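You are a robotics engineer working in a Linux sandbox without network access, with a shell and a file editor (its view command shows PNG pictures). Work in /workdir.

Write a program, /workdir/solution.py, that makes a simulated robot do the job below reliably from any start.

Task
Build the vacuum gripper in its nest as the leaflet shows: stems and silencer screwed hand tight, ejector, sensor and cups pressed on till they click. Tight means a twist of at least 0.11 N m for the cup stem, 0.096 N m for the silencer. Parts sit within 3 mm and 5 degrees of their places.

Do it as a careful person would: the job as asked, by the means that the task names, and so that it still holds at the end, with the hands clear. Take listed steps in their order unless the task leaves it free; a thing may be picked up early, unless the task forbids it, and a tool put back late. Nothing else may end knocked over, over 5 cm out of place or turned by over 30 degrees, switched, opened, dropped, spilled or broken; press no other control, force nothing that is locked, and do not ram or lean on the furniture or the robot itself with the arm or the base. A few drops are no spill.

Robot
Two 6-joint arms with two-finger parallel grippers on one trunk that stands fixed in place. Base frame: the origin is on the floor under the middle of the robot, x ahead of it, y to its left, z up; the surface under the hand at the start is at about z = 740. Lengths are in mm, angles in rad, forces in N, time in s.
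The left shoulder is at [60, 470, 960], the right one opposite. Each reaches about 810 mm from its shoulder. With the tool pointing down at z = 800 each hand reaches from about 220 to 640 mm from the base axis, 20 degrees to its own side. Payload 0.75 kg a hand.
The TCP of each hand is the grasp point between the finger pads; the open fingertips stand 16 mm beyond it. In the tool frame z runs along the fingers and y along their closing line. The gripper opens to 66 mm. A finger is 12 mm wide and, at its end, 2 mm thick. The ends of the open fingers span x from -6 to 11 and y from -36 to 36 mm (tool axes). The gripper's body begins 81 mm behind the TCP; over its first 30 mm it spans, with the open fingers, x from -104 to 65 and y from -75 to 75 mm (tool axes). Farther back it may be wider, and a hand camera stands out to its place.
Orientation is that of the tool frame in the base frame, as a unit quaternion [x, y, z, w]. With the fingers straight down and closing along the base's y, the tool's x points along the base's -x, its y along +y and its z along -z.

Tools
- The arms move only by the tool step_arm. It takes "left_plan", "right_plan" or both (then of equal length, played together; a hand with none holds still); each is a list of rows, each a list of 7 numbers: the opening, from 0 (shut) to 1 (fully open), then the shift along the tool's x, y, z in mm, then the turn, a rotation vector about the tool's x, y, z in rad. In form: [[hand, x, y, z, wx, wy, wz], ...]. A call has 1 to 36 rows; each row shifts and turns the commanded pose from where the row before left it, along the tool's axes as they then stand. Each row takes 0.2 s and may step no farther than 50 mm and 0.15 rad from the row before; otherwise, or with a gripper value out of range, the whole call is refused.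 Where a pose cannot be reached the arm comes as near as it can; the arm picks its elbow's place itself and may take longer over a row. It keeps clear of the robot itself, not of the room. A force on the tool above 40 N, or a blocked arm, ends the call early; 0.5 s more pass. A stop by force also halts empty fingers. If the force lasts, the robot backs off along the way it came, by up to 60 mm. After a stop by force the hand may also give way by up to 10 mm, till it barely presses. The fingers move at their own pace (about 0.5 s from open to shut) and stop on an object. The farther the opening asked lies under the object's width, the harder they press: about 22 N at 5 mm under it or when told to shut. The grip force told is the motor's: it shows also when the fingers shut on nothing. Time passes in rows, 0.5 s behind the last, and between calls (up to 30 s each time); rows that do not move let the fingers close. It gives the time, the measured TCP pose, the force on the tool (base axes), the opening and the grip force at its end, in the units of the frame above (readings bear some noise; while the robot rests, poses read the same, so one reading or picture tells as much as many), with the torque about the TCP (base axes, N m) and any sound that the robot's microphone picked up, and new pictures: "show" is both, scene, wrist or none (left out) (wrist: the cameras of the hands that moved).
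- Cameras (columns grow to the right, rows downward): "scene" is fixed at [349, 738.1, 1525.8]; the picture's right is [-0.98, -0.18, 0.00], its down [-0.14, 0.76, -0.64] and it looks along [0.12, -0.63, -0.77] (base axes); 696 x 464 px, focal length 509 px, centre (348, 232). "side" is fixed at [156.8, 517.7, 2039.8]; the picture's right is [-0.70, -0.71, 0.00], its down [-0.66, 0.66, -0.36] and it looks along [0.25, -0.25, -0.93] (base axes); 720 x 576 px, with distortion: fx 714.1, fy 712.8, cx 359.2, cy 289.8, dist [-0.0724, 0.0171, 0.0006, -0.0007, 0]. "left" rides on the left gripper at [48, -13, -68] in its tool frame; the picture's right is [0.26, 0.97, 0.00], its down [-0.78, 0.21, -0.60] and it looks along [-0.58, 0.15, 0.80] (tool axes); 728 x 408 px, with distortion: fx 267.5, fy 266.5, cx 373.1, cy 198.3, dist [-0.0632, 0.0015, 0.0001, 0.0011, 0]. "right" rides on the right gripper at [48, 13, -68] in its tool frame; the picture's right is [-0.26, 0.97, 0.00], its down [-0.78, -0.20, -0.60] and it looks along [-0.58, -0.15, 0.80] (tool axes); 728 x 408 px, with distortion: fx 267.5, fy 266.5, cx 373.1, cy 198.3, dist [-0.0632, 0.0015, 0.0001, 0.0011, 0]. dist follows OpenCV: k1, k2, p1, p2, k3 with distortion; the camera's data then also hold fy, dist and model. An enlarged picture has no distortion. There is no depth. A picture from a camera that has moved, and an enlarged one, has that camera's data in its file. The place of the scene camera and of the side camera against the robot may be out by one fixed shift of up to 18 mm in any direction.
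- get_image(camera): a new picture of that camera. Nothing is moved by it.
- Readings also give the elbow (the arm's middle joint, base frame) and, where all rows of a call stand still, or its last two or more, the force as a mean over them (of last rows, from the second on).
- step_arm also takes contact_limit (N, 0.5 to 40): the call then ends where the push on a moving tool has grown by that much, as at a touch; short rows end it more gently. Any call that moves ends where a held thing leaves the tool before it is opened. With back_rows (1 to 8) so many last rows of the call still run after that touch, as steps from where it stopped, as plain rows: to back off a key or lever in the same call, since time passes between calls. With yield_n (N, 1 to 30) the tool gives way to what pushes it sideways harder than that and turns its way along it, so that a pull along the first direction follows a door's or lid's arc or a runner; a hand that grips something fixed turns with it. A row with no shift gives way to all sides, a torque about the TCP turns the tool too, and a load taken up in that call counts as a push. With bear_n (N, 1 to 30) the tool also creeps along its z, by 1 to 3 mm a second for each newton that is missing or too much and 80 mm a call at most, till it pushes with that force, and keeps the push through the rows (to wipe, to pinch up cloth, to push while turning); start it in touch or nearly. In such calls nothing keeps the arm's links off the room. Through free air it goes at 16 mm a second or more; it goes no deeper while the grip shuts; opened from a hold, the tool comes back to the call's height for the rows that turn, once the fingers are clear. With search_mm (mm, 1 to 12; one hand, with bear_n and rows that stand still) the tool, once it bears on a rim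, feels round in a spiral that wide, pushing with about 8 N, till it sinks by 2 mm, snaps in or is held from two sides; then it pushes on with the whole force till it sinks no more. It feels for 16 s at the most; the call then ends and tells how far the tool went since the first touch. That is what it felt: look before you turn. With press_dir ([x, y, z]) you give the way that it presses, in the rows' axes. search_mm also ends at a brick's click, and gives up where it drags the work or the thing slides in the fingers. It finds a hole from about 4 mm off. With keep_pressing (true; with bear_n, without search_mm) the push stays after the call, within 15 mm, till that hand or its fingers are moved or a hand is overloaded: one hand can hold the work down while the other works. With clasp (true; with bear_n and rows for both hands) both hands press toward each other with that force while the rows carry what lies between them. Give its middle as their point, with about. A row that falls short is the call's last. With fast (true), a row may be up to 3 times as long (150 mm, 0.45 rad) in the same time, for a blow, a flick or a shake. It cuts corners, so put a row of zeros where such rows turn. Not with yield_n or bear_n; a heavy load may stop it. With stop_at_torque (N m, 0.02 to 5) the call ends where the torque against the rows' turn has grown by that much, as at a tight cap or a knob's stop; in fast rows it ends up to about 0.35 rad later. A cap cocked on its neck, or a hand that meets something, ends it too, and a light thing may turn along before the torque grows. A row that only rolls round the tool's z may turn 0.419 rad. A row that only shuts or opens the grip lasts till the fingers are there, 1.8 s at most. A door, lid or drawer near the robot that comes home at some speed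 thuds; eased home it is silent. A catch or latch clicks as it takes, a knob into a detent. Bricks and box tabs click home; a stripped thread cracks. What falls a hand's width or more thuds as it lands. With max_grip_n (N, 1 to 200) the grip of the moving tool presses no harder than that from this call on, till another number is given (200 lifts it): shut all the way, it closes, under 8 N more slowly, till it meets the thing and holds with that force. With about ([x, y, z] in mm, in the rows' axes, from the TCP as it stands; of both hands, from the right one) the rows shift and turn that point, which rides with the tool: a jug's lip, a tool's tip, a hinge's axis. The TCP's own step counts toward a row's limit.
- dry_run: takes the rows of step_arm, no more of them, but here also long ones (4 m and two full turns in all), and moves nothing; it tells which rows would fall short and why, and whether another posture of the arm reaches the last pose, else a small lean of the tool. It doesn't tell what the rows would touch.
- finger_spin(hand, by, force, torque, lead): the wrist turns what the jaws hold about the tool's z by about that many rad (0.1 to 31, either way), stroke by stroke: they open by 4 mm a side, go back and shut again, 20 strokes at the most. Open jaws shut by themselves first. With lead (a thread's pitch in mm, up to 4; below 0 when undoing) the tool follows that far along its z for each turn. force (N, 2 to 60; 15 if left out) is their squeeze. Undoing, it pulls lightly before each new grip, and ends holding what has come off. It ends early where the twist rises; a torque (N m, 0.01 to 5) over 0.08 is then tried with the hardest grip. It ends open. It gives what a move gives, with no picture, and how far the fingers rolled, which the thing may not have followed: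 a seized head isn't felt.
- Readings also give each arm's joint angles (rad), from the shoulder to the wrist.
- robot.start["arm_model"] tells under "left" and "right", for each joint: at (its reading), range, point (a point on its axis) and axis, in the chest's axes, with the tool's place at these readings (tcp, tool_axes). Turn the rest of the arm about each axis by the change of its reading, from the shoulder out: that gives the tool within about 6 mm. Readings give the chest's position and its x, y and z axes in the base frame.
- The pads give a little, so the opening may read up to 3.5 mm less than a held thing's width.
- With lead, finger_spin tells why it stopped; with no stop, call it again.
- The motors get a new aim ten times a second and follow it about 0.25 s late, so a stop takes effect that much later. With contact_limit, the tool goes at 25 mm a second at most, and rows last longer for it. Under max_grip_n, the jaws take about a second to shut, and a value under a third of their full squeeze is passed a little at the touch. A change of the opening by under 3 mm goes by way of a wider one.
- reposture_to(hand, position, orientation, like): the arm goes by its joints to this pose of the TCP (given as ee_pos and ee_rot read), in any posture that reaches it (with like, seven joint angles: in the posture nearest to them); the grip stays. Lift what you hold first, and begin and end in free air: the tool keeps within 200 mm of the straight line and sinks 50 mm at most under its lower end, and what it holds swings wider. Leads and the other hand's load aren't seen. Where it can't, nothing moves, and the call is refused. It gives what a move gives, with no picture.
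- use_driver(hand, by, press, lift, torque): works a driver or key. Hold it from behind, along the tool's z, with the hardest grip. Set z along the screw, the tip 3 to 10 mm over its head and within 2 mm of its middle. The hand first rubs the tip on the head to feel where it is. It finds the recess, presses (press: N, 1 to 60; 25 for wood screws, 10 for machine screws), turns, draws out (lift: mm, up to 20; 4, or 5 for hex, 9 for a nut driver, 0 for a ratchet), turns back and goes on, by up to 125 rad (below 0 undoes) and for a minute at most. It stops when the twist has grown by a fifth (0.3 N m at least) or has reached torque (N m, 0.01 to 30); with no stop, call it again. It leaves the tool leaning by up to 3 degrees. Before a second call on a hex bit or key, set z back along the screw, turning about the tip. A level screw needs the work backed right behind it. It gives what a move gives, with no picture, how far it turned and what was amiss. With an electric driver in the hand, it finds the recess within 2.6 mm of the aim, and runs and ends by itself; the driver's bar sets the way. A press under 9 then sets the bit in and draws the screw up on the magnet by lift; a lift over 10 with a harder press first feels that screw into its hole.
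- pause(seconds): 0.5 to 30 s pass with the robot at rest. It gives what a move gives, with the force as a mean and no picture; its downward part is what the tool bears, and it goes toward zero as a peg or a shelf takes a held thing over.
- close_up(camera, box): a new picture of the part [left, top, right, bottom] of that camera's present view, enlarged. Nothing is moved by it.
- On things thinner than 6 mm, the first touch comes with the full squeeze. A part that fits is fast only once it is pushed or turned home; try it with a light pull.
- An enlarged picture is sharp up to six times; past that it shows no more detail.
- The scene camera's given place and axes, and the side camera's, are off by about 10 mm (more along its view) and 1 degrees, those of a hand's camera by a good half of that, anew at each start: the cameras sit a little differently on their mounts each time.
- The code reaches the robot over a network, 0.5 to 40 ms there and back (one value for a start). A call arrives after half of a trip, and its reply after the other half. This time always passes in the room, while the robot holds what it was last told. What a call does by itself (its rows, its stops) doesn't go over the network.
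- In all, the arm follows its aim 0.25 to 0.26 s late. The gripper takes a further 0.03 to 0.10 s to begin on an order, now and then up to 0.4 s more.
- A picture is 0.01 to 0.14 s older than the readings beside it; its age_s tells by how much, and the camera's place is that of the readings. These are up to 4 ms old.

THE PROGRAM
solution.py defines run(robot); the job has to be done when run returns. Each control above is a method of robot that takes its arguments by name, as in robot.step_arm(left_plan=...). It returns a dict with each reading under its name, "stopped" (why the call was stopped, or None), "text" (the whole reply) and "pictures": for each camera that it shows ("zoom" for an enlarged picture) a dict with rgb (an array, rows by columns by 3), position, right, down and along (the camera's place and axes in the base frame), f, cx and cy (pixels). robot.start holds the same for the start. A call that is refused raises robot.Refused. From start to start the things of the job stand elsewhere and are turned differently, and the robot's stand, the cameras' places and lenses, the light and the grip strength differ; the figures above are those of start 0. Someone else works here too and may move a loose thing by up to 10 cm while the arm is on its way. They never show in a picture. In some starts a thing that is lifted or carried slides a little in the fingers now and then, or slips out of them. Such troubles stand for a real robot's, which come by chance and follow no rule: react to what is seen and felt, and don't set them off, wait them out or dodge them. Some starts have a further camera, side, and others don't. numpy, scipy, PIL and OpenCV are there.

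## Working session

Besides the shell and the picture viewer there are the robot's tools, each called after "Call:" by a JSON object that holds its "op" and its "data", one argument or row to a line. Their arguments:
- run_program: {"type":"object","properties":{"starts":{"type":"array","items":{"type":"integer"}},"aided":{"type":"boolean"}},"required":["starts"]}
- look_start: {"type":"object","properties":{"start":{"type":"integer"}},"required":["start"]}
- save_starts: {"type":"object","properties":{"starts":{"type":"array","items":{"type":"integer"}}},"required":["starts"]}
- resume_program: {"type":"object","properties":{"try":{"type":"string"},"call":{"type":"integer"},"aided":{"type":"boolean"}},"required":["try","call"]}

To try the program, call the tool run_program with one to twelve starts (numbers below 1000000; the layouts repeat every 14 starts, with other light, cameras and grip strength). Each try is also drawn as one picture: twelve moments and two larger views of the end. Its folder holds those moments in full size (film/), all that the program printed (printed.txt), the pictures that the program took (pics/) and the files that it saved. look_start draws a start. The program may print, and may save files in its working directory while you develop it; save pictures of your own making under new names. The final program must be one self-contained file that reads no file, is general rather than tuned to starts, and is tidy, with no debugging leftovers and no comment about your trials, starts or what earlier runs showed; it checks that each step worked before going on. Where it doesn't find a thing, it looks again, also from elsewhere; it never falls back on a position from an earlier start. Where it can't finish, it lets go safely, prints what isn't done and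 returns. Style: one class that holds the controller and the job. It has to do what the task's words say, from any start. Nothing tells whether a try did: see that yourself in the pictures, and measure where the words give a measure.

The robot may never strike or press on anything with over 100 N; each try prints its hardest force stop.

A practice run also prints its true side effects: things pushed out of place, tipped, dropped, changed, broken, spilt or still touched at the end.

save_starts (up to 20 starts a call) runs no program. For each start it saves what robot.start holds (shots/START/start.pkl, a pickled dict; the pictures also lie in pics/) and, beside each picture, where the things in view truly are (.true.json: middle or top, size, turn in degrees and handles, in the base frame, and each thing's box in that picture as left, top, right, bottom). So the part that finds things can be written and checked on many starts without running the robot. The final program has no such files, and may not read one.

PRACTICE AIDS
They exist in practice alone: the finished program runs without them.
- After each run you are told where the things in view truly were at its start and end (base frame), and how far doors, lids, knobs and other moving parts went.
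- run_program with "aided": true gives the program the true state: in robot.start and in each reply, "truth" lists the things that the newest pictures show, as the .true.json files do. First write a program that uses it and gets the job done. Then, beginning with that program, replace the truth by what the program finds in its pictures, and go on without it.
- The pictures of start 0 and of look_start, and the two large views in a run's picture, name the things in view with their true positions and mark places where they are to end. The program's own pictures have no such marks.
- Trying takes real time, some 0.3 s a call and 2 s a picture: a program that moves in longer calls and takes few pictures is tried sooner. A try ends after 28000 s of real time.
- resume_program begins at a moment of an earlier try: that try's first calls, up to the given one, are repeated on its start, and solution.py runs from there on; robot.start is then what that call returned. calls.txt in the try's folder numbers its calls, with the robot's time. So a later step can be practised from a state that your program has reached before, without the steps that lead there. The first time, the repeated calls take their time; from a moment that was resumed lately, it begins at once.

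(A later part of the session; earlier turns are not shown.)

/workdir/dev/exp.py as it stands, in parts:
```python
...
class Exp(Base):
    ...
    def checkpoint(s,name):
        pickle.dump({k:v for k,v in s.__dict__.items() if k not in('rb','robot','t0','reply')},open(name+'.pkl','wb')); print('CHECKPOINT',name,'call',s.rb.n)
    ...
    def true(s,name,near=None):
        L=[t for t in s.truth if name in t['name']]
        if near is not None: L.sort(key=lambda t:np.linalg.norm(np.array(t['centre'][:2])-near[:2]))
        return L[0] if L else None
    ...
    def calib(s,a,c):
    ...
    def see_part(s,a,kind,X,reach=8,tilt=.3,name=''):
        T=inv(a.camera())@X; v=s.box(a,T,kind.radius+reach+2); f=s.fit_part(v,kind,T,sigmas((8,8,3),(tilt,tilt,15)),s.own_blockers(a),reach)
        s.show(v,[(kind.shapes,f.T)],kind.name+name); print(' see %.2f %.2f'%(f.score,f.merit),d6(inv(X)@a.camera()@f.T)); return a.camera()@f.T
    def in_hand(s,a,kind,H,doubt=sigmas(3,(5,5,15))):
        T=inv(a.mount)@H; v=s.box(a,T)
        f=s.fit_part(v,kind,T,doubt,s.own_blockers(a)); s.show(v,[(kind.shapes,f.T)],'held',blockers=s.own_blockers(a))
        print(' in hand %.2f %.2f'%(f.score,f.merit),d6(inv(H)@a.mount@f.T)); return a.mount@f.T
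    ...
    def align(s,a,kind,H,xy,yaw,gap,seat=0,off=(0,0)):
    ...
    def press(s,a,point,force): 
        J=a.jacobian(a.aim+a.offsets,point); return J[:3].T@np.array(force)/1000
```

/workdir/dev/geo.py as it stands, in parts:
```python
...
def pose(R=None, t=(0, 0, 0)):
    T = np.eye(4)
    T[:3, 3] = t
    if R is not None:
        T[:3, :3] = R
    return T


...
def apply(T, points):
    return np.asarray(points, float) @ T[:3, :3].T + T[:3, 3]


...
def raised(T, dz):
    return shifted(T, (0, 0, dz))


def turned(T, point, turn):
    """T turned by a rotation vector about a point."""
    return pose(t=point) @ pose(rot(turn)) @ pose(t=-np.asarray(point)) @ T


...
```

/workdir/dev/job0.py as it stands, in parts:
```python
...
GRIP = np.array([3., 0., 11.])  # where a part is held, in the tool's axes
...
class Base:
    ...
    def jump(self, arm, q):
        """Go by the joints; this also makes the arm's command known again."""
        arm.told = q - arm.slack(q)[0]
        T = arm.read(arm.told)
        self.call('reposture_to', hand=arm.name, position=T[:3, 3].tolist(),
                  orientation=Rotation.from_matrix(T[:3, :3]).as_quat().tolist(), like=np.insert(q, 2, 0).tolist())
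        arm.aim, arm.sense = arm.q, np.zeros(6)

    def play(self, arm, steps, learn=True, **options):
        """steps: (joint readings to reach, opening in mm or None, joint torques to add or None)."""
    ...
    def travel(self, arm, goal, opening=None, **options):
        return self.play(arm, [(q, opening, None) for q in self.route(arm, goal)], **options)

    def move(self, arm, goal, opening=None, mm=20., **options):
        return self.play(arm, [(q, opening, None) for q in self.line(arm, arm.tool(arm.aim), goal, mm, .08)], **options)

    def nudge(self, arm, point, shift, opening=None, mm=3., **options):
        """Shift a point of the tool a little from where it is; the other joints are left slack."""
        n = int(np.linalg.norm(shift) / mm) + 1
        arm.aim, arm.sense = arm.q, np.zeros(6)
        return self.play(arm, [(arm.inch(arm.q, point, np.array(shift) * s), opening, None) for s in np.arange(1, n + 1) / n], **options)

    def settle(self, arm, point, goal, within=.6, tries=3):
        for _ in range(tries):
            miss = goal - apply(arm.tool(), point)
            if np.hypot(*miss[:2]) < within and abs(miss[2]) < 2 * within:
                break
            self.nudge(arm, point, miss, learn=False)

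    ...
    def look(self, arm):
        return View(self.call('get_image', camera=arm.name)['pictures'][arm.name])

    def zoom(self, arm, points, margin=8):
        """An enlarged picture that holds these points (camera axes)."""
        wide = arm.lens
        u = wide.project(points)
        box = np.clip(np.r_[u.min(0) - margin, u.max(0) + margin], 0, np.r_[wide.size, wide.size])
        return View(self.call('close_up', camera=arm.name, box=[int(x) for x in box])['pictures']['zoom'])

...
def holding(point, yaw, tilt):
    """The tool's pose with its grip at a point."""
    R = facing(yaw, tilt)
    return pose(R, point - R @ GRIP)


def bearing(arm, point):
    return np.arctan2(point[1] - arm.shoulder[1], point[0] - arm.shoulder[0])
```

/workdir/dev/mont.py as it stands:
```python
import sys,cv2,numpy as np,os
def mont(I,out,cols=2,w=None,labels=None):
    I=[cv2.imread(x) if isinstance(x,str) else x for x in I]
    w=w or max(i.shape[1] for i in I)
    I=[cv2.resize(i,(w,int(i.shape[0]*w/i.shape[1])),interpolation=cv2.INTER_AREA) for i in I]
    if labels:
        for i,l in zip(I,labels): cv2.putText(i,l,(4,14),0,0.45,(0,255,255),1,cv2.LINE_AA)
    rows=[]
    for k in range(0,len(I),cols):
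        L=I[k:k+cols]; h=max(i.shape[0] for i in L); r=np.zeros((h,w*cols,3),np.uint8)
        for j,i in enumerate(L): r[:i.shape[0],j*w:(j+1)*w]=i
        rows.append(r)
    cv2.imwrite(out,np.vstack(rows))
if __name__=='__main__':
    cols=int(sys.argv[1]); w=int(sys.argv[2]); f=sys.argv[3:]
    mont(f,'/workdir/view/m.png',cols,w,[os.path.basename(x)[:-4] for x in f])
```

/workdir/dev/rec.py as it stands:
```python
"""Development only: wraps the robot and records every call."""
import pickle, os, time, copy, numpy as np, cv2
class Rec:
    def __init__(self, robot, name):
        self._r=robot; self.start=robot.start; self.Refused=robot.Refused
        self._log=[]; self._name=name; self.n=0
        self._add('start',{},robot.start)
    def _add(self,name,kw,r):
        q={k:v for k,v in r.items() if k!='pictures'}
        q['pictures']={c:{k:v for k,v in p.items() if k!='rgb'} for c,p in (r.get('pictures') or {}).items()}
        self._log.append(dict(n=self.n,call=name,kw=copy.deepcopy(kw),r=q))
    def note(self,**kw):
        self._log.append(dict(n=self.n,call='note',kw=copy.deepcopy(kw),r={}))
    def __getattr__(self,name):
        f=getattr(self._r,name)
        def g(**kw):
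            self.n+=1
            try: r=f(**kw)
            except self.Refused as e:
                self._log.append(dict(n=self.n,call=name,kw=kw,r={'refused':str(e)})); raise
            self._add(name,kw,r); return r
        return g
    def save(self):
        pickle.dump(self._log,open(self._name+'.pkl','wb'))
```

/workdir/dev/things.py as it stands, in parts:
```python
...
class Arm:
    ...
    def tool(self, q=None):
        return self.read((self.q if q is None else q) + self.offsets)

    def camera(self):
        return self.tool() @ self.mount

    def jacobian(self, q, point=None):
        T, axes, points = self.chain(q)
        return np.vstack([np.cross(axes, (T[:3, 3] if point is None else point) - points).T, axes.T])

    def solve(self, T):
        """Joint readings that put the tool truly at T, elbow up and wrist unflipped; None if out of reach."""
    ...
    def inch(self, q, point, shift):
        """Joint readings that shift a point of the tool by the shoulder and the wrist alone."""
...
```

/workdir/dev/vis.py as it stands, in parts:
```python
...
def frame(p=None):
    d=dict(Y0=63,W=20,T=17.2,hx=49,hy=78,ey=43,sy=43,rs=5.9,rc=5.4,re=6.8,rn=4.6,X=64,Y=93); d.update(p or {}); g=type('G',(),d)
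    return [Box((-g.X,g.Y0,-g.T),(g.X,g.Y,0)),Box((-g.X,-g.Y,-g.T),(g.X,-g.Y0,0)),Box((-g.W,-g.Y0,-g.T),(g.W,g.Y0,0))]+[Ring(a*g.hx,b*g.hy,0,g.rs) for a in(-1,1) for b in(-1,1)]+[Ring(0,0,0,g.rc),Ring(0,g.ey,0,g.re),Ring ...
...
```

View /workdir/runs/019_start0/film.png

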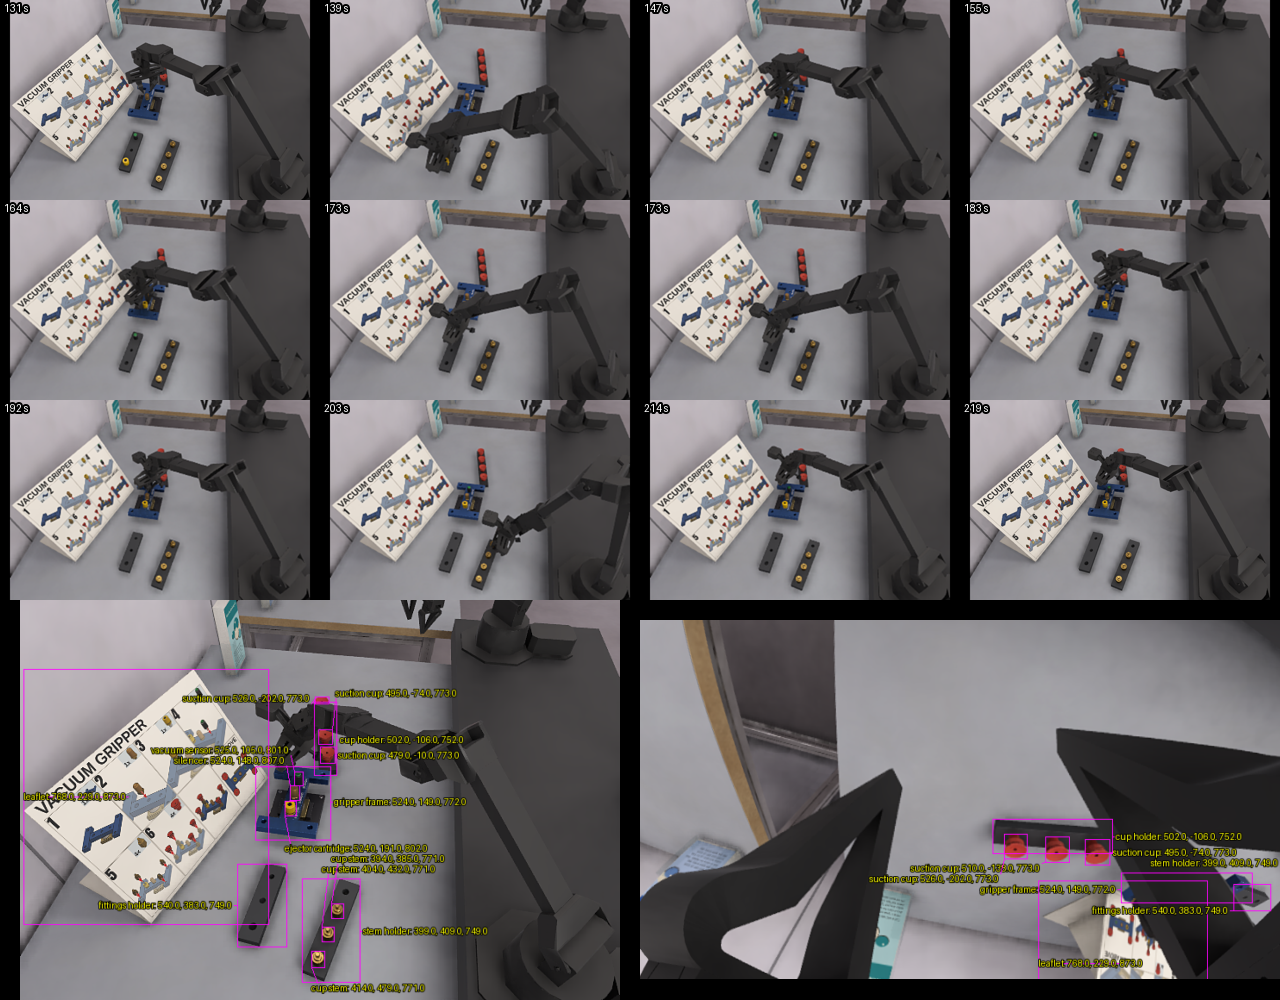

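```bash
cd /workdir; ls runs/019_start0/pics/*_left.png | tail -9; ls pics | head -40; python3 dev/mont.py 2 728 runs/019_start0/pics/274_left.png runs/019_start0/pics/285_left.png runs/019_start0/pics/284_zoom.png runs/013_start0/pics/006_left.png
```

```text
runs/019_start0/pics/266_left.png
runs/019_start0/pics/270_left.png
runs/019_start0/pics/274_left.png
runs/019_start0/pics/276_left.png
runs/019_start0/pics/278_left.png
runs/019_start0/pics/280_left.png
runs/019_start0/pics/282_left.png
runs/019_start0/pics/283_left.png
runs/019_start0/pics/285_left.png[ WARN:0@0.070] global loadsave.cpp:275 findDecoder imread_('runs/013_start0/pics/006_left.png'): can't open/read file: check file path/integrity
Traceback (most recent call last):
  File "/workdir/dev/mont.py", line 16, in <module>
    mont(f,'/workdir/view/m.png',cols,w,[os.path.basename(x)[:-4] for x in f])
    ~~~~^^^^^^^^^^^^^^^^^^^^^^^^^^^^^^^^^^^^^^^^^^^^^^^^^^^^^^^^^^^^^^^^^^^^^^
  File "/workdir/dev/mont.py", line 5, in mont
    I=[cv2.resize(i,(w,int(i.shape[0]*w/i.shape[1])),interpolation=cv2.INTER_AREA) for i in I]
                           ^^^^^^^
AttributeError: 'NoneType' object has no attribute 'shape'
```

View /workdir/view/m.png

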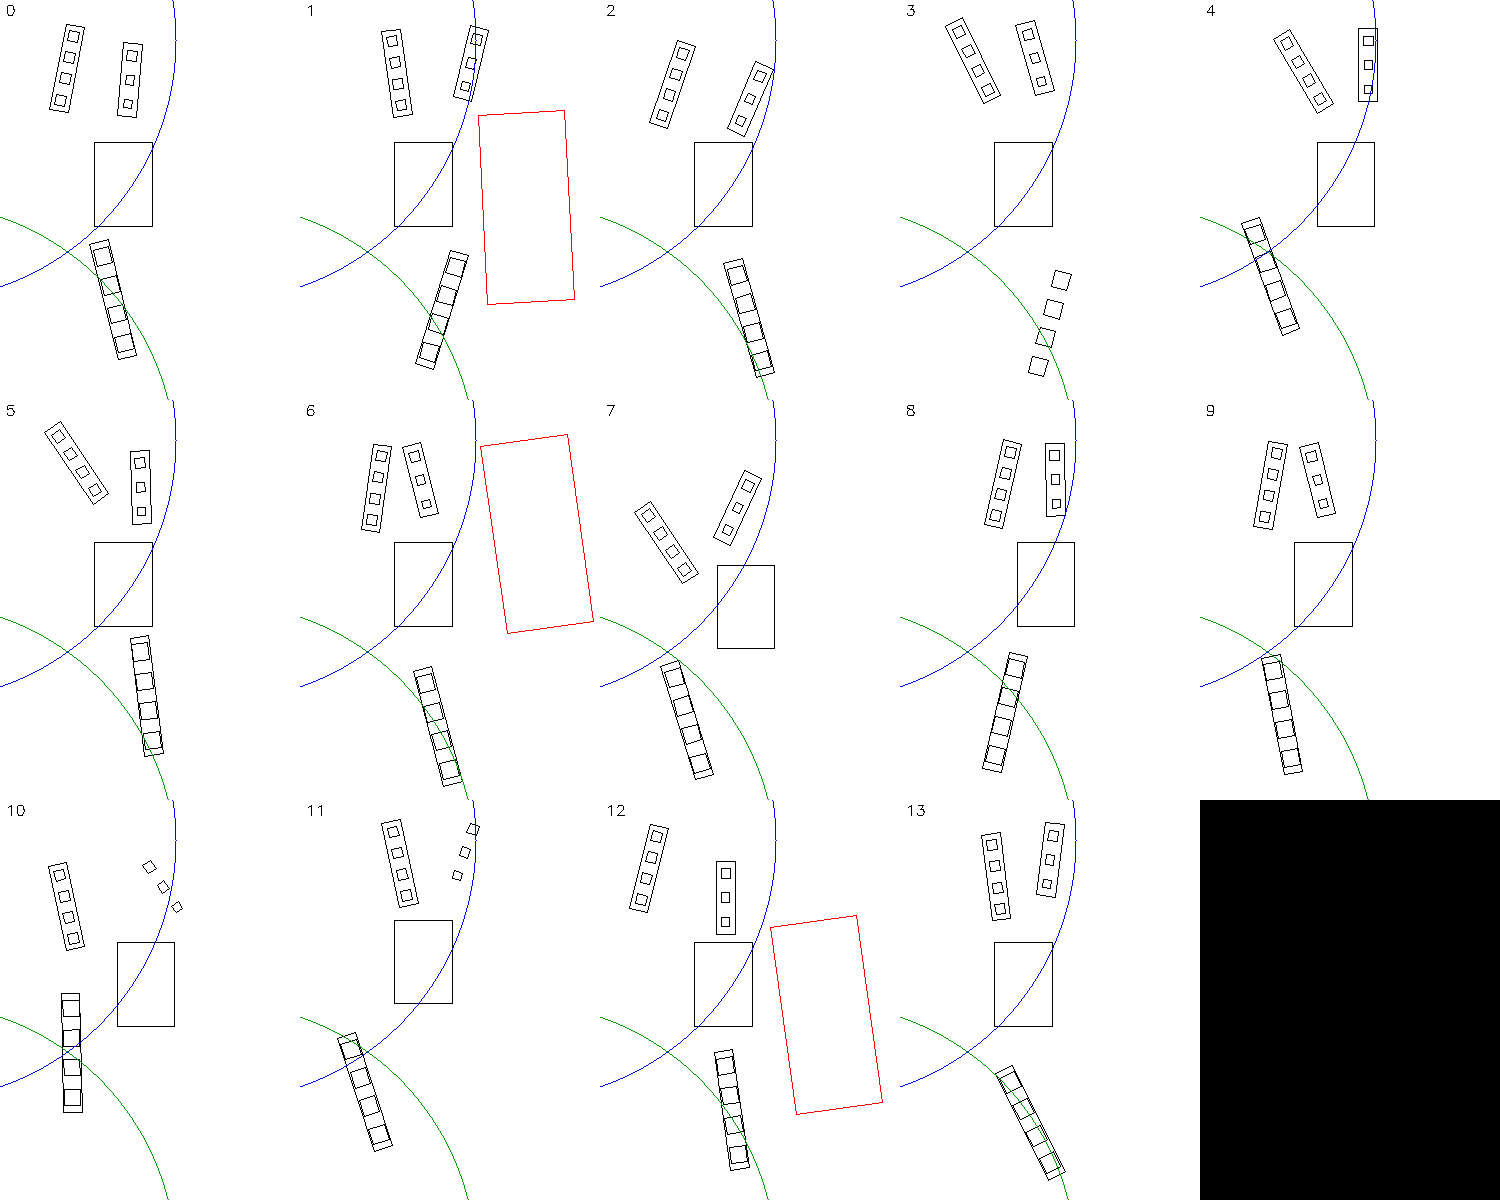

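```bash
cd /workdir; cat > solution.py <<'EOF'
import sys; sys.path.insert(0,'/workdir/dev')
from exp import *
def run(robot):
  try:
    e=Exp(robot,'/workdir/runs/019_start0/stem_down.pkl'); a=e.left; b=e.right; tip=e.tip
    G=holding(np.array([400.,40,835]),45*DEG,35*DEG); e.jump(b,b.solve(G))
    def tell(tag,z0):
        e.zoom(b,apply(inv(b.camera()),[(x,y,z) for x in(450,590) for y in(50,250) for z in(740,830)])); r=e.look(a) and e.reply
        print(tag,'#%d t=%.0f'%(e.rb.n,r['time']),'z %.1f'%(a.tool()[2,3]-z0),'F',r['left_ft_force'],[(t['centre'],t['yaw'],t['tilt'],t['foot_top_z']) for t in (e.true('frame'),e.true('cup stem',np.array([573,72])))])
    z0=a.tool()[2,3]; tell('start',z0)
    for F in (4,8,12,16,20):
        q=a.inch(a.q,tip,-UP*1.); a.aim=a.q; a.sense=np.zeros(6)
        r=e.play(a,[(q,None,e.press(a,apply(a.tool(),tip),(0,0,-F)))]*2,learn=False); tell('press %d'%F,z0)
    e.play(a,[(a.q,None,None)]*2,learn=False); tell('rest',z0)
    e.play(a,[(a.aim,34,None)]*2,learn=False); tell('open',z0)
  finally: e.rb.save(); print(time.time()-e.t0)
EOF
python3 dev/mont.py 2 728 runs/019_start0/pics/274_left.png runs/019_start0/pics/285_left.png runs/019_start0/pics/284_zoom.png; cp view/m.png view/m1.png
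```

```text
(no output)
```

View /workdir/view/m1.png

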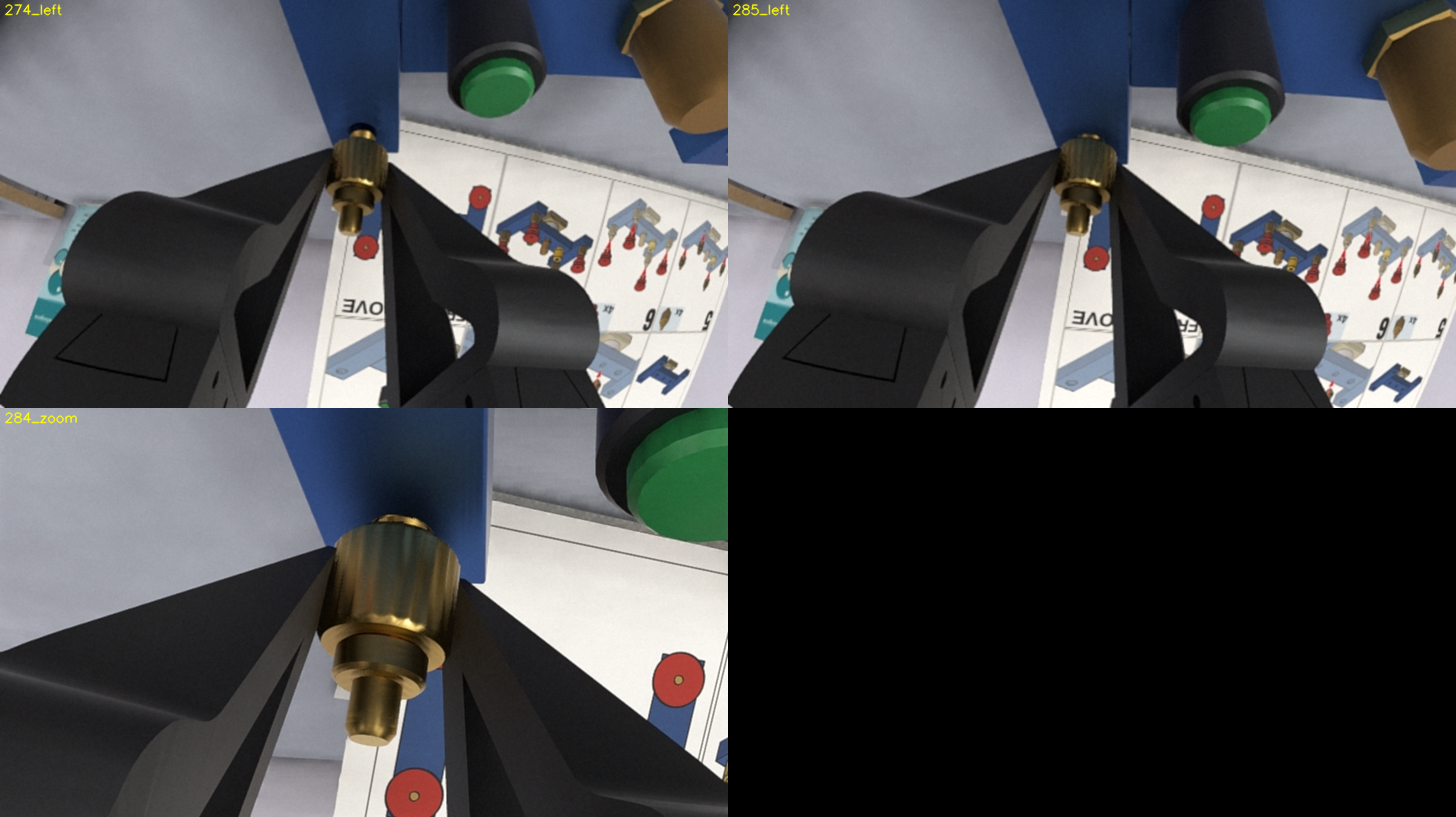

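Call:
{"op": "resume_program", "data": {
  "try": "019_start0",
  "call": 249,
  "aided": true
}}

```text
start 0: the program ran to its end; ended at 228 s after 24 calls; force stops 0; side effects: none; picture: runs/020_start0/film.png
truly, at the start (base frame, mm): silencer middle [539.0, 382.0, 770.0], turned -95.0 degrees; ejector cartridge middle [544.0, 436.0, 764.0], turned -95.0 degrees; vacuum sensor middle [535.0, 329.0, 766.0], turned -95.0 degrees; cup stem middle [414.0, 479.0, 771.0], turned -101.0 degrees; cup stem middle [404.0, 432.0, 771.0], turned -101.0 degrees; cup stem middle [395.0, 385.0, 771.0], turned -101.0 degrees; cup stem middle [385.0, 337.0, 771.0], turned -101.0 degrees; suction cup middle [479.0, -10.0, 773.0], turned -76.0 degrees; suction cup middle [495.0, -74.0, 773.0], turned -76.0 degrees; suction cup middle [510.0, -138.0, 773.0], turned -76.0 degrees; suction cup middle [526.0, -202.0, 773.0], turned -76.0 degrees; cup holder middle [502.0, -106.0, 752.0], turned -76.0 degrees; gripper frame middle [524.0, 150.0, 771.0], turned -90.0 degrees; stem holder middle [399.0, 408.0, 749.0], turned -101.0 degrees; fittings holder middle [539.0, 382.0, 749.0], turned -95.0 degrees
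truly, at the end (base frame, mm): silencer middle [524.0, 150.0, 806.0], turned -134.0 degrees; ejector cartridge middle [523.0, 193.0, 800.0], turned -122.0 degrees; vacuum sensor middle [525.0, 106.0, 802.0], turned -119.0 degrees; cup stem middle [414.0, 479.0, 771.0], turned -102.0 degrees; cup stem middle [404.0, 432.0, 771.0], turned -102.0 degrees; cup stem middle [394.0, 385.0, 771.0], turned -102.0 degrees; cup stem middle [574.0, 72.0, 810.0], turned -122.0 degrees; suction cup middle [479.0, -10.0, 773.0], turned -76.0 degrees; suction cup middle [495.0, -74.0, 773.0], turned -76.0 degrees; suction cup middle [510.0, -138.0, 773.0], turned -76.0 degrees; suction cup middle [526.0, -202.0, 773.0], turned -76.0 degrees; gripper frame middle [524.0, 150.0, 771.0], turned -89.0 degrees; cup holder middle [502.0, -106.0, 752.0], turned -76.0 degrees; leaflet middle [768.0, 229.0, 873.0], turned -108.0 degrees; fittings holder middle [540.0, 383.0, 749.0], turned -95.0 degrees; stem holder middle [399.0, 409.0, 749.0], turned -102.0 degrees
start #3 t=221 z 0.0 F [-8.4, 7.0, 4.6] [([524.0, 149.0, 772.0], -90.0, 2, [745.0, 799.0]), ([573.0, 69.0, 809.0], -111.0, 2, [788.0, 830.0])]
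press 4 #6 t=222 z -0.5 F [0.4, 0.0, 8.0] [([524.0, 149.0, 772.0], -90.0, 3, [745.0, 800.0]), ([573.0, 69.0, 808.0], -111.0, 3, [787.0, 829.0])]
press 8 #9 t=223 z -2.0 F [0.6, 1.2, 10.9] [([524.0, 149.0, 773.0], -90.0, 4, [744.0, 802.0]), ([573.0, 68.0, 807.0], -111.0, 4, [786.0, 829.0])]
press 12 #12 t=224 z -2.7 F [5.8, -2.6, 15.1] [([524.0, 149.0, 773.0], -90.0, 4, [743.0, 803.0]), ([573.0, 68.0, 807.0], -111.0, 4, [785.0, 828.0])]
press 16 #15 t=225 z -7.6 F [5.4, -1.7, 16.4] [([524.0, 148.0, 773.0], -90.0, 5, [743.0, 804.0]), ([573.0, 67.0, 806.0], -121.0, 5, [784.0, 828.0])]
press 20 #18 t=226 z -7.7 F [5.8, -1.7, 20.9] [([524.0, 148.0, 773.0], -90.0, 5, [743.0, 804.0]), ([573.0, 67.0, 806.0], -122.0, 5, [784.0, 828.0])]
rest #21 t=227 z -5.7 F [-7.4, 5.8, 0.3] [([525.0, 149.0, 773.0], -90.0, 3, [744.0, 801.0]), ([574.0, 69.0, 808.0], -123.0, 3, [787.0, 829.0])]
open #24 t=228 z -3.7 F [-2.2, 2.2, 1.2] [([524.0, 150.0, 771.0], -89.0, 0, [748.0, 794.0]), ([574.0, 72.0, 810.0], -122.0, 0, [790.0, 831.0])]
26.42045545578003
```

```bash
cd /workdir; f=($(ls runs/020_start0/pics/*_zoom.png)); python3 dev/mont.py 2 728 ${f[0]} ${f[5]} ${f[6]} ${f[7]}
```

```text
(no output)
```

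View /workdir/view/m.png

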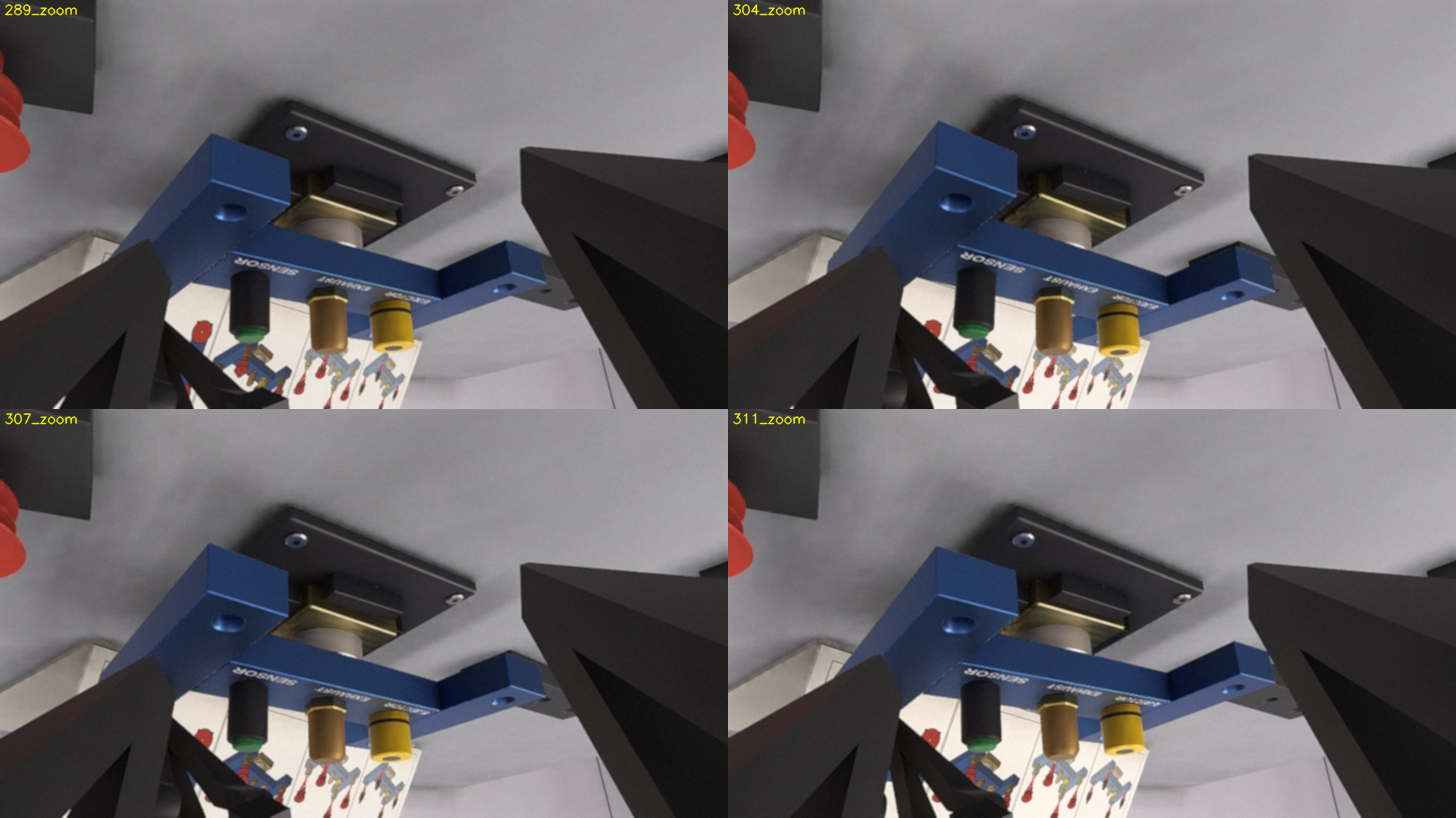

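```bash
cd /workdir; cat > solution.py <<'EOF'
import sys; sys.path.insert(0,'/workdir/dev')
from exp import *
def run(robot):
  try:
    e=Exp(robot,'/workdir/runs/019_start0/stem_down.pkl'); a=e.left; tip=e.tip
    axis=apply(a.frame,(49,-78,0)); axis[2]+=1.5; b=bearing(a,axis); print(axis, apply(a.tool(),GRIP))
    def at(ang,z): return a.solve(holding(axis+UP*z,b+ang,30*DEG))
    def arc(a0,a1,z0,z1,opening,force=0,step=.145):
        n=int(abs(a1-a0)/step)+1; S=[]
        for s in np.arange(1,n+1)/n:
            q=at(a0+(a1-a0)*s,z0+(z1-z0)*s); S.append((q,opening,a.jacobian(q+a.offsets,axis)[2]*-force/1000))
        return S
    def tell(tag,look=True):
        if look: e.look(a)
        t=e.true('cup stem',np.array([573,72])); f=e.true('frame'); r=e.reply
        print(tag,'#%d t=%.0f'%(e.rb.n,r['time']),(apply(a.tool(),GRIP)-axis).round(1),'dq',((a.q-a.aim)*1e3).round(0),'lag6 %.1f'%((a.q-a.told)[5]*1e3),'w',a.width,r['left_torque'][2],look and (t['centre'],t['yaw'],t['tilt'],t['foot_top_z'],f and (f['yaw'],f['tilt'])))
    A=46*DEG; z=16.; total=0
    e.play(a,arc(20*DEG,-A,z,z,0,1),learn=False); tell('first')
    for k in range(22):
        e.play(a,[(a.aim,34,None)]*2+arc(-A,A,z,z,34),learn=True); tell('  back',k%4==0)
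        e.play(a,[(a.aim,0,None)]*3+arc(A,-A,z,z,0,1),learn=False); tell('stroke %d'%k); z=max(12,z-.25)
        if k in(12,): e.checkpoint('mid')
    e.play(a,[(a.aim,34,None)]*2+arc(-A,0,z,z,34)); tell('open'); e.nudge(a,GRIP,UP*40,mm=10); tell('up'); e.checkpoint('stem_done')
  finally: e.rb.save(); print(time.time()-e.t0)
EOF
```

```text
(no output)
```

Call:
{"op": "resume_program", "data": {
  "try": "019_start0",
  "call": 249,
  "aided": true
}}

```text
start 0: the program ran to its end; ended at 378 s after 78 calls; force stops 0; side effects: none; picture: runs/021_start0/film.png
truly, at the start (base frame, mm): silencer middle [539.0, 382.0, 770.0], turned -95.0 degrees; ejector cartridge middle [544.0, 436.0, 764.0], turned -95.0 degrees; vacuum sensor middle [535.0, 329.0, 766.0], turned -95.0 degrees; cup stem middle [414.0, 479.0, 771.0], turned -101.0 degrees; cup stem middle [404.0, 432.0, 771.0], turned -101.0 degrees; cup stem middle [395.0, 385.0, 771.0], turned -101.0 degrees; cup stem middle [385.0, 337.0, 771.0], turned -101.0 degrees; suction cup middle [479.0, -10.0, 773.0], turned -76.0 degrees; suction cup middle [495.0, -74.0, 773.0], turned -76.0 degrees; suction cup middle [510.0, -138.0, 773.0], turned -76.0 degrees; suction cup middle [526.0, -202.0, 773.0], turned -76.0 degrees; cup holder middle [502.0, -106.0, 752.0], turned -76.0 degrees; gripper frame middle [524.0, 150.0, 771.0], turned -90.0 degrees; stem holder middle [399.0, 408.0, 749.0], turned -101.0 degrees; fittings holder middle [539.0, 382.0, 749.0], turned -95.0 degrees
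truly, at the end (base frame, mm): silencer middle [524.0, 150.0, 806.0], turned -136.0 degrees; ejector cartridge middle [525.0, 193.0, 799.0], turned -124.0 degrees; vacuum sensor middle [523.0, 107.0, 802.0], turned -120.0 degrees; cup stem middle [414.0, 479.0, 771.0], turned -102.0 degrees; cup stem middle [404.0, 432.0, 771.0], turned -102.0 degrees; cup stem middle [394.0, 385.0, 771.0], turned -102.0 degrees; cup stem middle [572.0, 71.0, 807.0], turned -112.0 degrees; suction cup middle [479.0, -10.0, 773.0], turned -76.0 degrees; suction cup middle [495.0, -74.0, 773.0], turned -76.0 degrees; suction cup middle [510.0, -138.0, 773.0], turned -76.0 degrees; suction cup middle [526.0, -202.0, 773.0], turned -76.0 degrees; gripper frame middle [524.0, 150.0, 771.0], turned -91.0 degrees; cup holder middle [502.0, -106.0, 752.0], turned -76.0 degrees; leaflet middle [768.0, 229.0, 873.0], turned -108.0 degrees; fittings holder middle [540.0, 383.0, 749.0], turned -95.0 degrees; stem holder middle [399.0, 409.0, 749.0], turned -102.0 degrees
([573.0, 72.0, 807.0], -55.0, 0, [786.0, 827.0], (-90.0, 0))
  back #49 t=322 [ 0.6 -0.5 11.9] dq [  0.   9. -16.   0.   8.   2.] lag6 -5.6 w 33.9 -0.04 False
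stroke 14 #51 t=326 [-1.1 -3.2 10.9] dq [  8.   4.  -5. -12.  -5.  17.] lag6 22.0 w 21.0 0.23 ([572.0, 71.0, 807.0], -112.0, 0, [786.0, 827.0], (-91.0, 0))
  back #52 t=329 [ 0.6 -1.8 12.1] dq [ 0.  5. -9.  4. -2. -2.] lag6 -8.9 w 33.8 -0.05 False
stroke 15 #54 t=333 [-1.1 -3.5 11.6] dq [  8.   4.  -8. -11.  -3.  18.] lag6 22.5 w 21.0 0.25 ([572.0, 71.0, 807.0], -112.0, 0, [786.0, 827.0], (-91.0, 0))
  back #56 t=336 [ 0.4 -1.4 12.1] dq [ 1.  4. -8.  1.  0.  3.] lag6 -4.3 w 33.8 -0.08 ([572.0, 71.0, 807.0], -112.0, 0, [786.0, 827.0], (-91.0, 0))
stroke 16 #58 t=340 [-0.9 -3.2 11.2] dq [  8.   7. -15. -16.   4.  28.] lag6 33.3 w 21.0 0.24 ([572.0, 71.0, 807.0], -112.0, 0, [786.0, 827.0], (-91.0, 0))
  back #59 t=343 [ 1.5 -0.4 12. ] dq [-1.  1. -1. -2. -8.  1.] lag6 -5.4 w 33.8 0.01 False
stroke 17 #61 t=347 [-1.1 -3.4 11.4] dq [  8.   4.  -7. -10.  -3.  22.] lag6 27.1 w 21.0 0.23 ([572.0, 71.0, 807.0], -112.0, 0, [786.0, 827.0], (-91.0, 0))
  back #62 t=350 [ 0.3 -1.4 12.1] dq [ 2.  5. -8. -4.  1.  8.] lag6 2.1 w 33.9 -0.08 False
stroke 18 #64 t=354 [-1.1 -2.8 11.6] dq [  6.   7. -14. -11.   7.  21.] lag6 26.2 w 21.0 0.21 ([572.0, 71.0, 807.0], -112.0, 0, [786.0, 827.0], (-91.0, 0))
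  back #65 t=357 [ 1.6 -0.3 11.9] dq [ -2.  11. -21.   4.  10.  -6.] lag6 -10.2 w 33.8 -0.02 False
stroke 19 #67 t=361 [-1.1 -2.9 11.2] dq [  8.   8. -16. -16.   7.  30.] lag6 35.3 w 21.0 0.22 ([572.0, 71.0, 807.0], -112.0, 0, [786.0, 827.0], (-91.0, 0))
  back #69 t=364 [ 0.5 -0.3 11.5] dq [ 0.  1.  0. -3. -5.  6.] lag6 0.3 w 33.9 0.0 ([572.0, 71.0, 807.0], -112.0, 0, [786.0, 827.0], (-91.0, 0))
stroke 20 #71 t=368 [-1.3 -1.9 11.1] dq [  6.   5. -11. -13.   6.  25.] lag6 29.8 w 21.0 0.22 ([572.0, 71.0, 807.0], -112.0, 0, [786.0, 827.0], (-91.0, 0))
  back #72 t=371 [ 0.4 -0.8 12.1] dq [ 0.  3. -5.  1. -1. -1.] lag6 -5.0 w 33.9 -0.03 False
stroke 21 #74 t=374 [-1.3 -2.1 11.2] dq [  6.   8. -16. -14.  10.  25.] lag6 29.7 w 21.0 0.29 ([572.0, 71.0, 807.0], -112.0, 0, [786.0, 827.0], (-91.0, 0))
open #76 t=377 [ 0.7 -1.8 11.7] dq [ 2.  5. -7. -3. -2.  3.] lag6 -1.3 w 33.9 0.03 ([572.0, 71.0, 807.0], -112.0, 0, [786.0, 827.0], (-91.0, 0))
up #78 t=378 [ 1.6 -1.1 49.8] dq [-0.  6. -7. -6.  6.  6.] lag6 6.8 w 33.9 -0.04 ([572.0, 71.0, 807.0], -112.0, 0, [786.0, 827.0], (-91.0, 0))
CHECKPOINT stem_done call 78
219.2527265548706
```

```bash
cd /workdir; cut -c1-220 runs/021_start0/printed.txt | head -32
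```

```text
[563.52  64.62 797.84] [563.36  64.09 809.86]
first #2 t=221 [ 0.6  1.6 13.5] dq [  0.  -3.  11.  -9. -12.  -7.] lag6 -2.0 w 20.8 0.07 ([574.0, 72.0, 810.0], -177.0, 0, [790.0, 831.0], (-90.0, 0))
  back #4 t=225 [ 0.3 -0.6 16.6] dq [-0.  1. -3.  2. -1.  0.] lag6 -3.5 w 33.8 -0.02 ([574.0, 72.0, 810.0], -177.0, 0, [790.0, 831.0], (-90.0, 0))
stroke 0 #6 t=228 [ 0.4  0.3 16.1] dq [ 1. -4.  6. -8. -6.  1.] lag6 6.0 w 20.5 0.01 ([573.0, 72.0, 810.0], 86.0, 0, [790.0, 831.0], (-90.0, 0))
  back #7 t=232 [-0.5  0.3 15.3] dq [ -1.  -7.  16.   1. -13.   3.] lag6 -0.3 w 34.6 -0.03 False
stroke 1 #9 t=235 [ 0.   1.2 14.5] dq [  1.   1.  -2. -12.   3.  -3.] lag6 1.4 w 20.3 0.07 ([573.0, 71.0, 810.0], -8.0, 0, [789.0, 830.0], (-90.0, 0))
  back #10 t=239 [ 0.8  0.3 15.5] dq [-2. -2.  5.  3. -8. -4.] lag6 -6.6 w 34.4 -0.04 False
stroke 2 #12 t=242 [ 0.1 -0.1 15.5] dq [  2.   1.  -5. -10.   3.   2.] lag6 6.8 w 20.3 0.08 ([573.0, 71.0, 810.0], -100.0, 0, [789.0, 830.0], (-90.0, 0))
  back #13 t=246 [ 0.1  0.3 16.3] dq [-1. -7. 10. -2. -8.  1.] lag6 -2.8 w 34.4 -0.01 False
stroke 3 #15 t=249 [ 0.2 -0.5 15.5] dq [  2.   2.  -8. -10.   4.   2.] lag6 7.3 w 20.5 0.03 ([573.0, 71.0, 809.0], 169.0, 1, [788.0, 829.0], (-90.0, 1))
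  back #17 t=252 [ 0.  -0.1 15.4] dq [ 1. -2.  3. -5. -3.  8.] lag6 4.4 w 34.6 -0.01 ([573.0, 72.0, 809.0], 168.0, 0, [789.0, 830.0], (-90.0, 0))
stroke 4 #19 t=256 [ 0.5  0.3 14.8] dq [  2.   2.  -8. -14.   4.   2.] lag6 6.6 w 20.5 0.06 ([574.0, 71.0, 809.0], 77.0, 1, [788.0, 829.0], (-90.0, 1))
  back #20 t=259 [ 0.4 -0.2 15.2] dq [-1.  0. -3.  4. -0. -2.] lag6 -2.8 w 34.6 -0.02 False
stroke 5 #22 t=263 [ 0.9  0.1 13.9] dq [  1.  12. -24. -12.  16.   2.] lag6 6.5 w 20.6 -0.04 ([574.0, 72.0, 809.0], -16.0, 0, [788.0, 829.0], (-90.0, 0))
  back #23 t=266 [ 0.3 -0.5 14.5] dq [-0.  4. -9.  3.  4. -2.] lag6 -3.3 w 34.6 -0.04 False
stroke 6 #25 t=270 [ 0.6  0.8 13.8] dq [ 0.  4. -8. -9.  6.  3.] lag6 7.5 w 20.8 0.07 ([574.0, 72.0, 809.0], -109.0, 0, [788.0, 829.0], (-90.0, 0))
  back #26 t=274 [ 0.8 -0.9 14.3] dq [ -0.   6. -12.   3.   4.  -7.] lag6 -8.8 w 33.8 -0.04 False
stroke 7 #28 t=277 [ 0.9 -0.1 12.8] dq [  3.   6. -10. -15.   2.   7.] lag6 12.2 w 20.8 0.08 ([574.0, 72.0, 808.0], 155.0, 1, [787.0, 829.0], (-90.0, 0))
  back #30 t=280 [ 0.9 -0.6 13.4] dq [ -1.   9. -16.   5.   7.  -2.] lag6 -6.6 w 33.8 0.01 ([574.0, 72.0, 808.0], 154.0, 0, [788.0, 829.0], (-90.0, 0))
stroke 8 #32 t=284 [ 0.9  0.1 12.6] dq [  2.   9. -17. -14.   9.   4.] lag6 8.6 w 20.6 0.03 ([574.0, 72.0, 808.0], 56.0, 0, [787.0, 829.0], (-90.0, 0))
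  back #33 t=287 [ 1.4 -0.4 13.3] dq [-0.  6. -9. -4.  0.  3.] lag6 -2.3 w 34.6 -0.07 False
stroke 9 #35 t=291 [ 0.7 -0.3 12.4] dq [  3.   4.  -7. -13.  -1.   6.] lag6 10.7 w 20.3 0.06 ([574.0, 72.0, 808.0], -39.0, 0, [787.0, 828.0], (-90.0, 0))
  back #36 t=294 [ 0.5 -0.  11.8] dq [  1.  13. -20.  -1.  14.  -4.] lag6 -8.4 w 34.4 -0.03 False
stroke 10 #38 t=298 [ 0.8  0.4 11.4] dq [  2.   7. -12. -17.   5.   6.] lag6 10.7 w 20.5 0.02 ([574.0, 72.0, 808.0], -132.0, 0, [787.0, 828.0], (-90.0, 0))
  back #39 t=301 [ 0.7 -0.6 13. ] dq [  1.   8. -14.  -1.   7.  -5.] lag6 -10.1 w 34.4 -0.04 False
stroke 11 #41 t=305 [ 1.3  0.9 11.6] dq [  0.   7. -12. -13.   5.   4.] lag6 9.0 w 20.5 0.06 ([574.0, 72.0, 807.0], 136.0, 0, [787.0, 828.0], (-89.0, 0))
  back #43 t=308 [ 0.6 -0.4 12.8] dq [  2.  11. -19.  -4.  13.   2.] lag6 -4.9 w 34.6 -0.03 ([574.0, 72.0, 807.0], 136.0, 0, [787.0, 828.0], (-89.0, 0))
stroke 12 #45 t=312 [ 0.9 -0.2 11.3] dq [  3.  10. -19. -17.   9.   4.] lag6 9.2 w 20.8 0.04 ([574.0, 71.0, 807.0], 40.0, 1, [786.0, 827.0], (-90.0, 1))
CHECKPOINT mid call 45
  back #46 t=315 [ 1.9  0.3 11.5] dq [ -2.  13. -23.   3.  11.  -4.] lag6 -10.3 w 33.8 -0.08 False
stroke 13 #48 t=319 [ 0.4 -0.8 11. ] dq [  5.   6. -11. -21.   1.   9.] lag6 14.1 w 21.0 0.06 ([573.0, 72.0, 807.0], -55.0, 0, [786.0, 827.0], (-90.0, 0))
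  back #49 t=322 [ 0.6 -0.5 11.9] dq [  0.   9. -16.   0.   8.   2.] lag6 -5.6 w 33.9 -0.04 False
```

```bash
cd /workdir; cat > solution.py <<'EOF'
import sys; sys.path.insert(0,'/workdir/dev')
from exp import *
def run(robot):
  try:
    e=Exp(robot,'/workdir/runs/021_start0/stem_done.pkl'); a=e.left; b=e.right
    def tell(arm,tag,z0,near):
        e.look(arm); t=e.true('suction',near); r=e.reply; f=e.true('frame')
        print(tag,'#%d t=%.0f'%(e.rb.n,r['time']),'z %.1f'%(apply(arm.tool(),GRIP)[2]-z0),'w',arm.width,arm.squeeze,'F',r[arm.name+'_ft_force'],t and (t['centre'],t['yaw'],t['tilt'],t['foot_top_z']),f and f['tilt'])
    e.travel(a,holding(np.array([400.,330,920]),-.4,0))
    e.calib(b,np.array([524,150.])); off=b.frame[:3,3]-[524,150,794]; off[2]=0
    p=np.array([495.,-74,758])+off; X=pose(t=p); tilt=10*DEG; CUP.grip=12
    G=lambda dz:holding(X[:3,3]+UP*(CUP.grip+dz),bearing(b,p),tilt)
    e.travel(b,G(55),opening=56); X=e.see_part(b,CUP,X,reach=10,tilt=1); X[:3,:3]=np.eye(3)
    e.move(b,G(30)); e.move(b,G(8),mm=10); e.settle(b,GRIP,apply(G(0),GRIP)); H=inv(b.tool())@X; tell(b,'round',X[2,3],p)
    e.play(b,[(b.aim,0,None)]*2,learn=False); tell(b,'shut',X[2,3],p)
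    e.nudge(b,GRIP,UP*18,mm=6); e.move(b,G(50)); tell(b,'lift',X[2,3],p); H=e.in_hand(b,CUP,H)
    spot=np.array([380.,0,740])+off; P=pose(t=spot); T=P@inv(H); T=turned(T,spot,UP*(bearing(b,spot)-(np.arctan2(T[1,1],T[0,1])-np.pi/2)))
    e.travel(b,raised(T,20)); e.move(b,raised(T,8),mm=5); tell(b,'over',740,spot)
    for k in range(5): e.nudge(b,GRIP,-UP*2.5,learn=False); tell(b,'down',740,spot)
    e.play(b,[(b.q,w,None) for w in(26,30,34,40,50,56)],learn=False); tell(b,'open',740,spot)
    e.nudge(b,GRIP,UP*40,mm=8); tell(b,'up',740,spot); e.travel(b,holding(np.array([330.,-220,900]),.7,0)); e.checkpoint('set')
    p=np.array([*e.true('suction',spot)['centre'][:2],740])+[-8,-5,0]; X=pose(t=p); tilt=25*DEG
    G=lambda dz:holding(X[:3,3]+UP*(CUP.grip+dz),bearing(a,p),tilt)
    e.travel(a,G(55),opening=56); X=e.see_part(a,CUP,X,reach=10,tilt=1); X[:3,:3]=np.eye(3)
    e.move(a,G(30)); e.move(a,G(8),mm=10); e.settle(a,GRIP,apply(G(0),GRIP)); H=inv(a.tool())@X; tell(a,'round',X[2,3],p)
    e.play(a,[(a.aim,0,None)]*2,learn=False); tell(a,'shut',X[2,3],p)
    e.nudge(a,GRIP,UP*18,mm=6); e.move(a,G(50)); tell(a,'lift',X[2,3],p); H=e.in_hand(a,CUP,H); e.H=H; e.checkpoint('cup_picked')
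    xy=(49,-78); hole=apply(a.frame,(*xy,0)); CUP.name='suction'
    tip=e.align(a,CUP,H,xy,bearing(a,hole)+20*DEG,3,seat=33); e.tip=tip; e.checkpoint('cup_aligned'); z0=apply(a.tool(),GRIP)[2]
    for k in range(3):
        e.nudge(a,tip,-UP*3,learn=False); tell(a,'down',z0,hole)
    for F in (3,6,9,12,15,18):
        q=a.inch(a.q,tip,-UP*1.); a.aim=a.q; a.sense=np.zeros(6)
        r=e.play(a,[(q,None,e.press(a,apply(a.tool(),tip),(0,0,-F)))]*2,learn=False); tell(a,'press %d'%F,z0,hole)
        if 'snap' in r['text']: break
    e.play(a,[(a.q,None,None)]*2,learn=False); e.play(a,[(a.aim,56,None)]*2,learn=False); e.nudge(a,GRIP,UP*40,mm=10); tell(a,'up',z0,hole)
    e.checkpoint('cup_done')
  finally: e.rb.save(); print(time.time()-e.t0)
EOF
```

```text
(no output)
```

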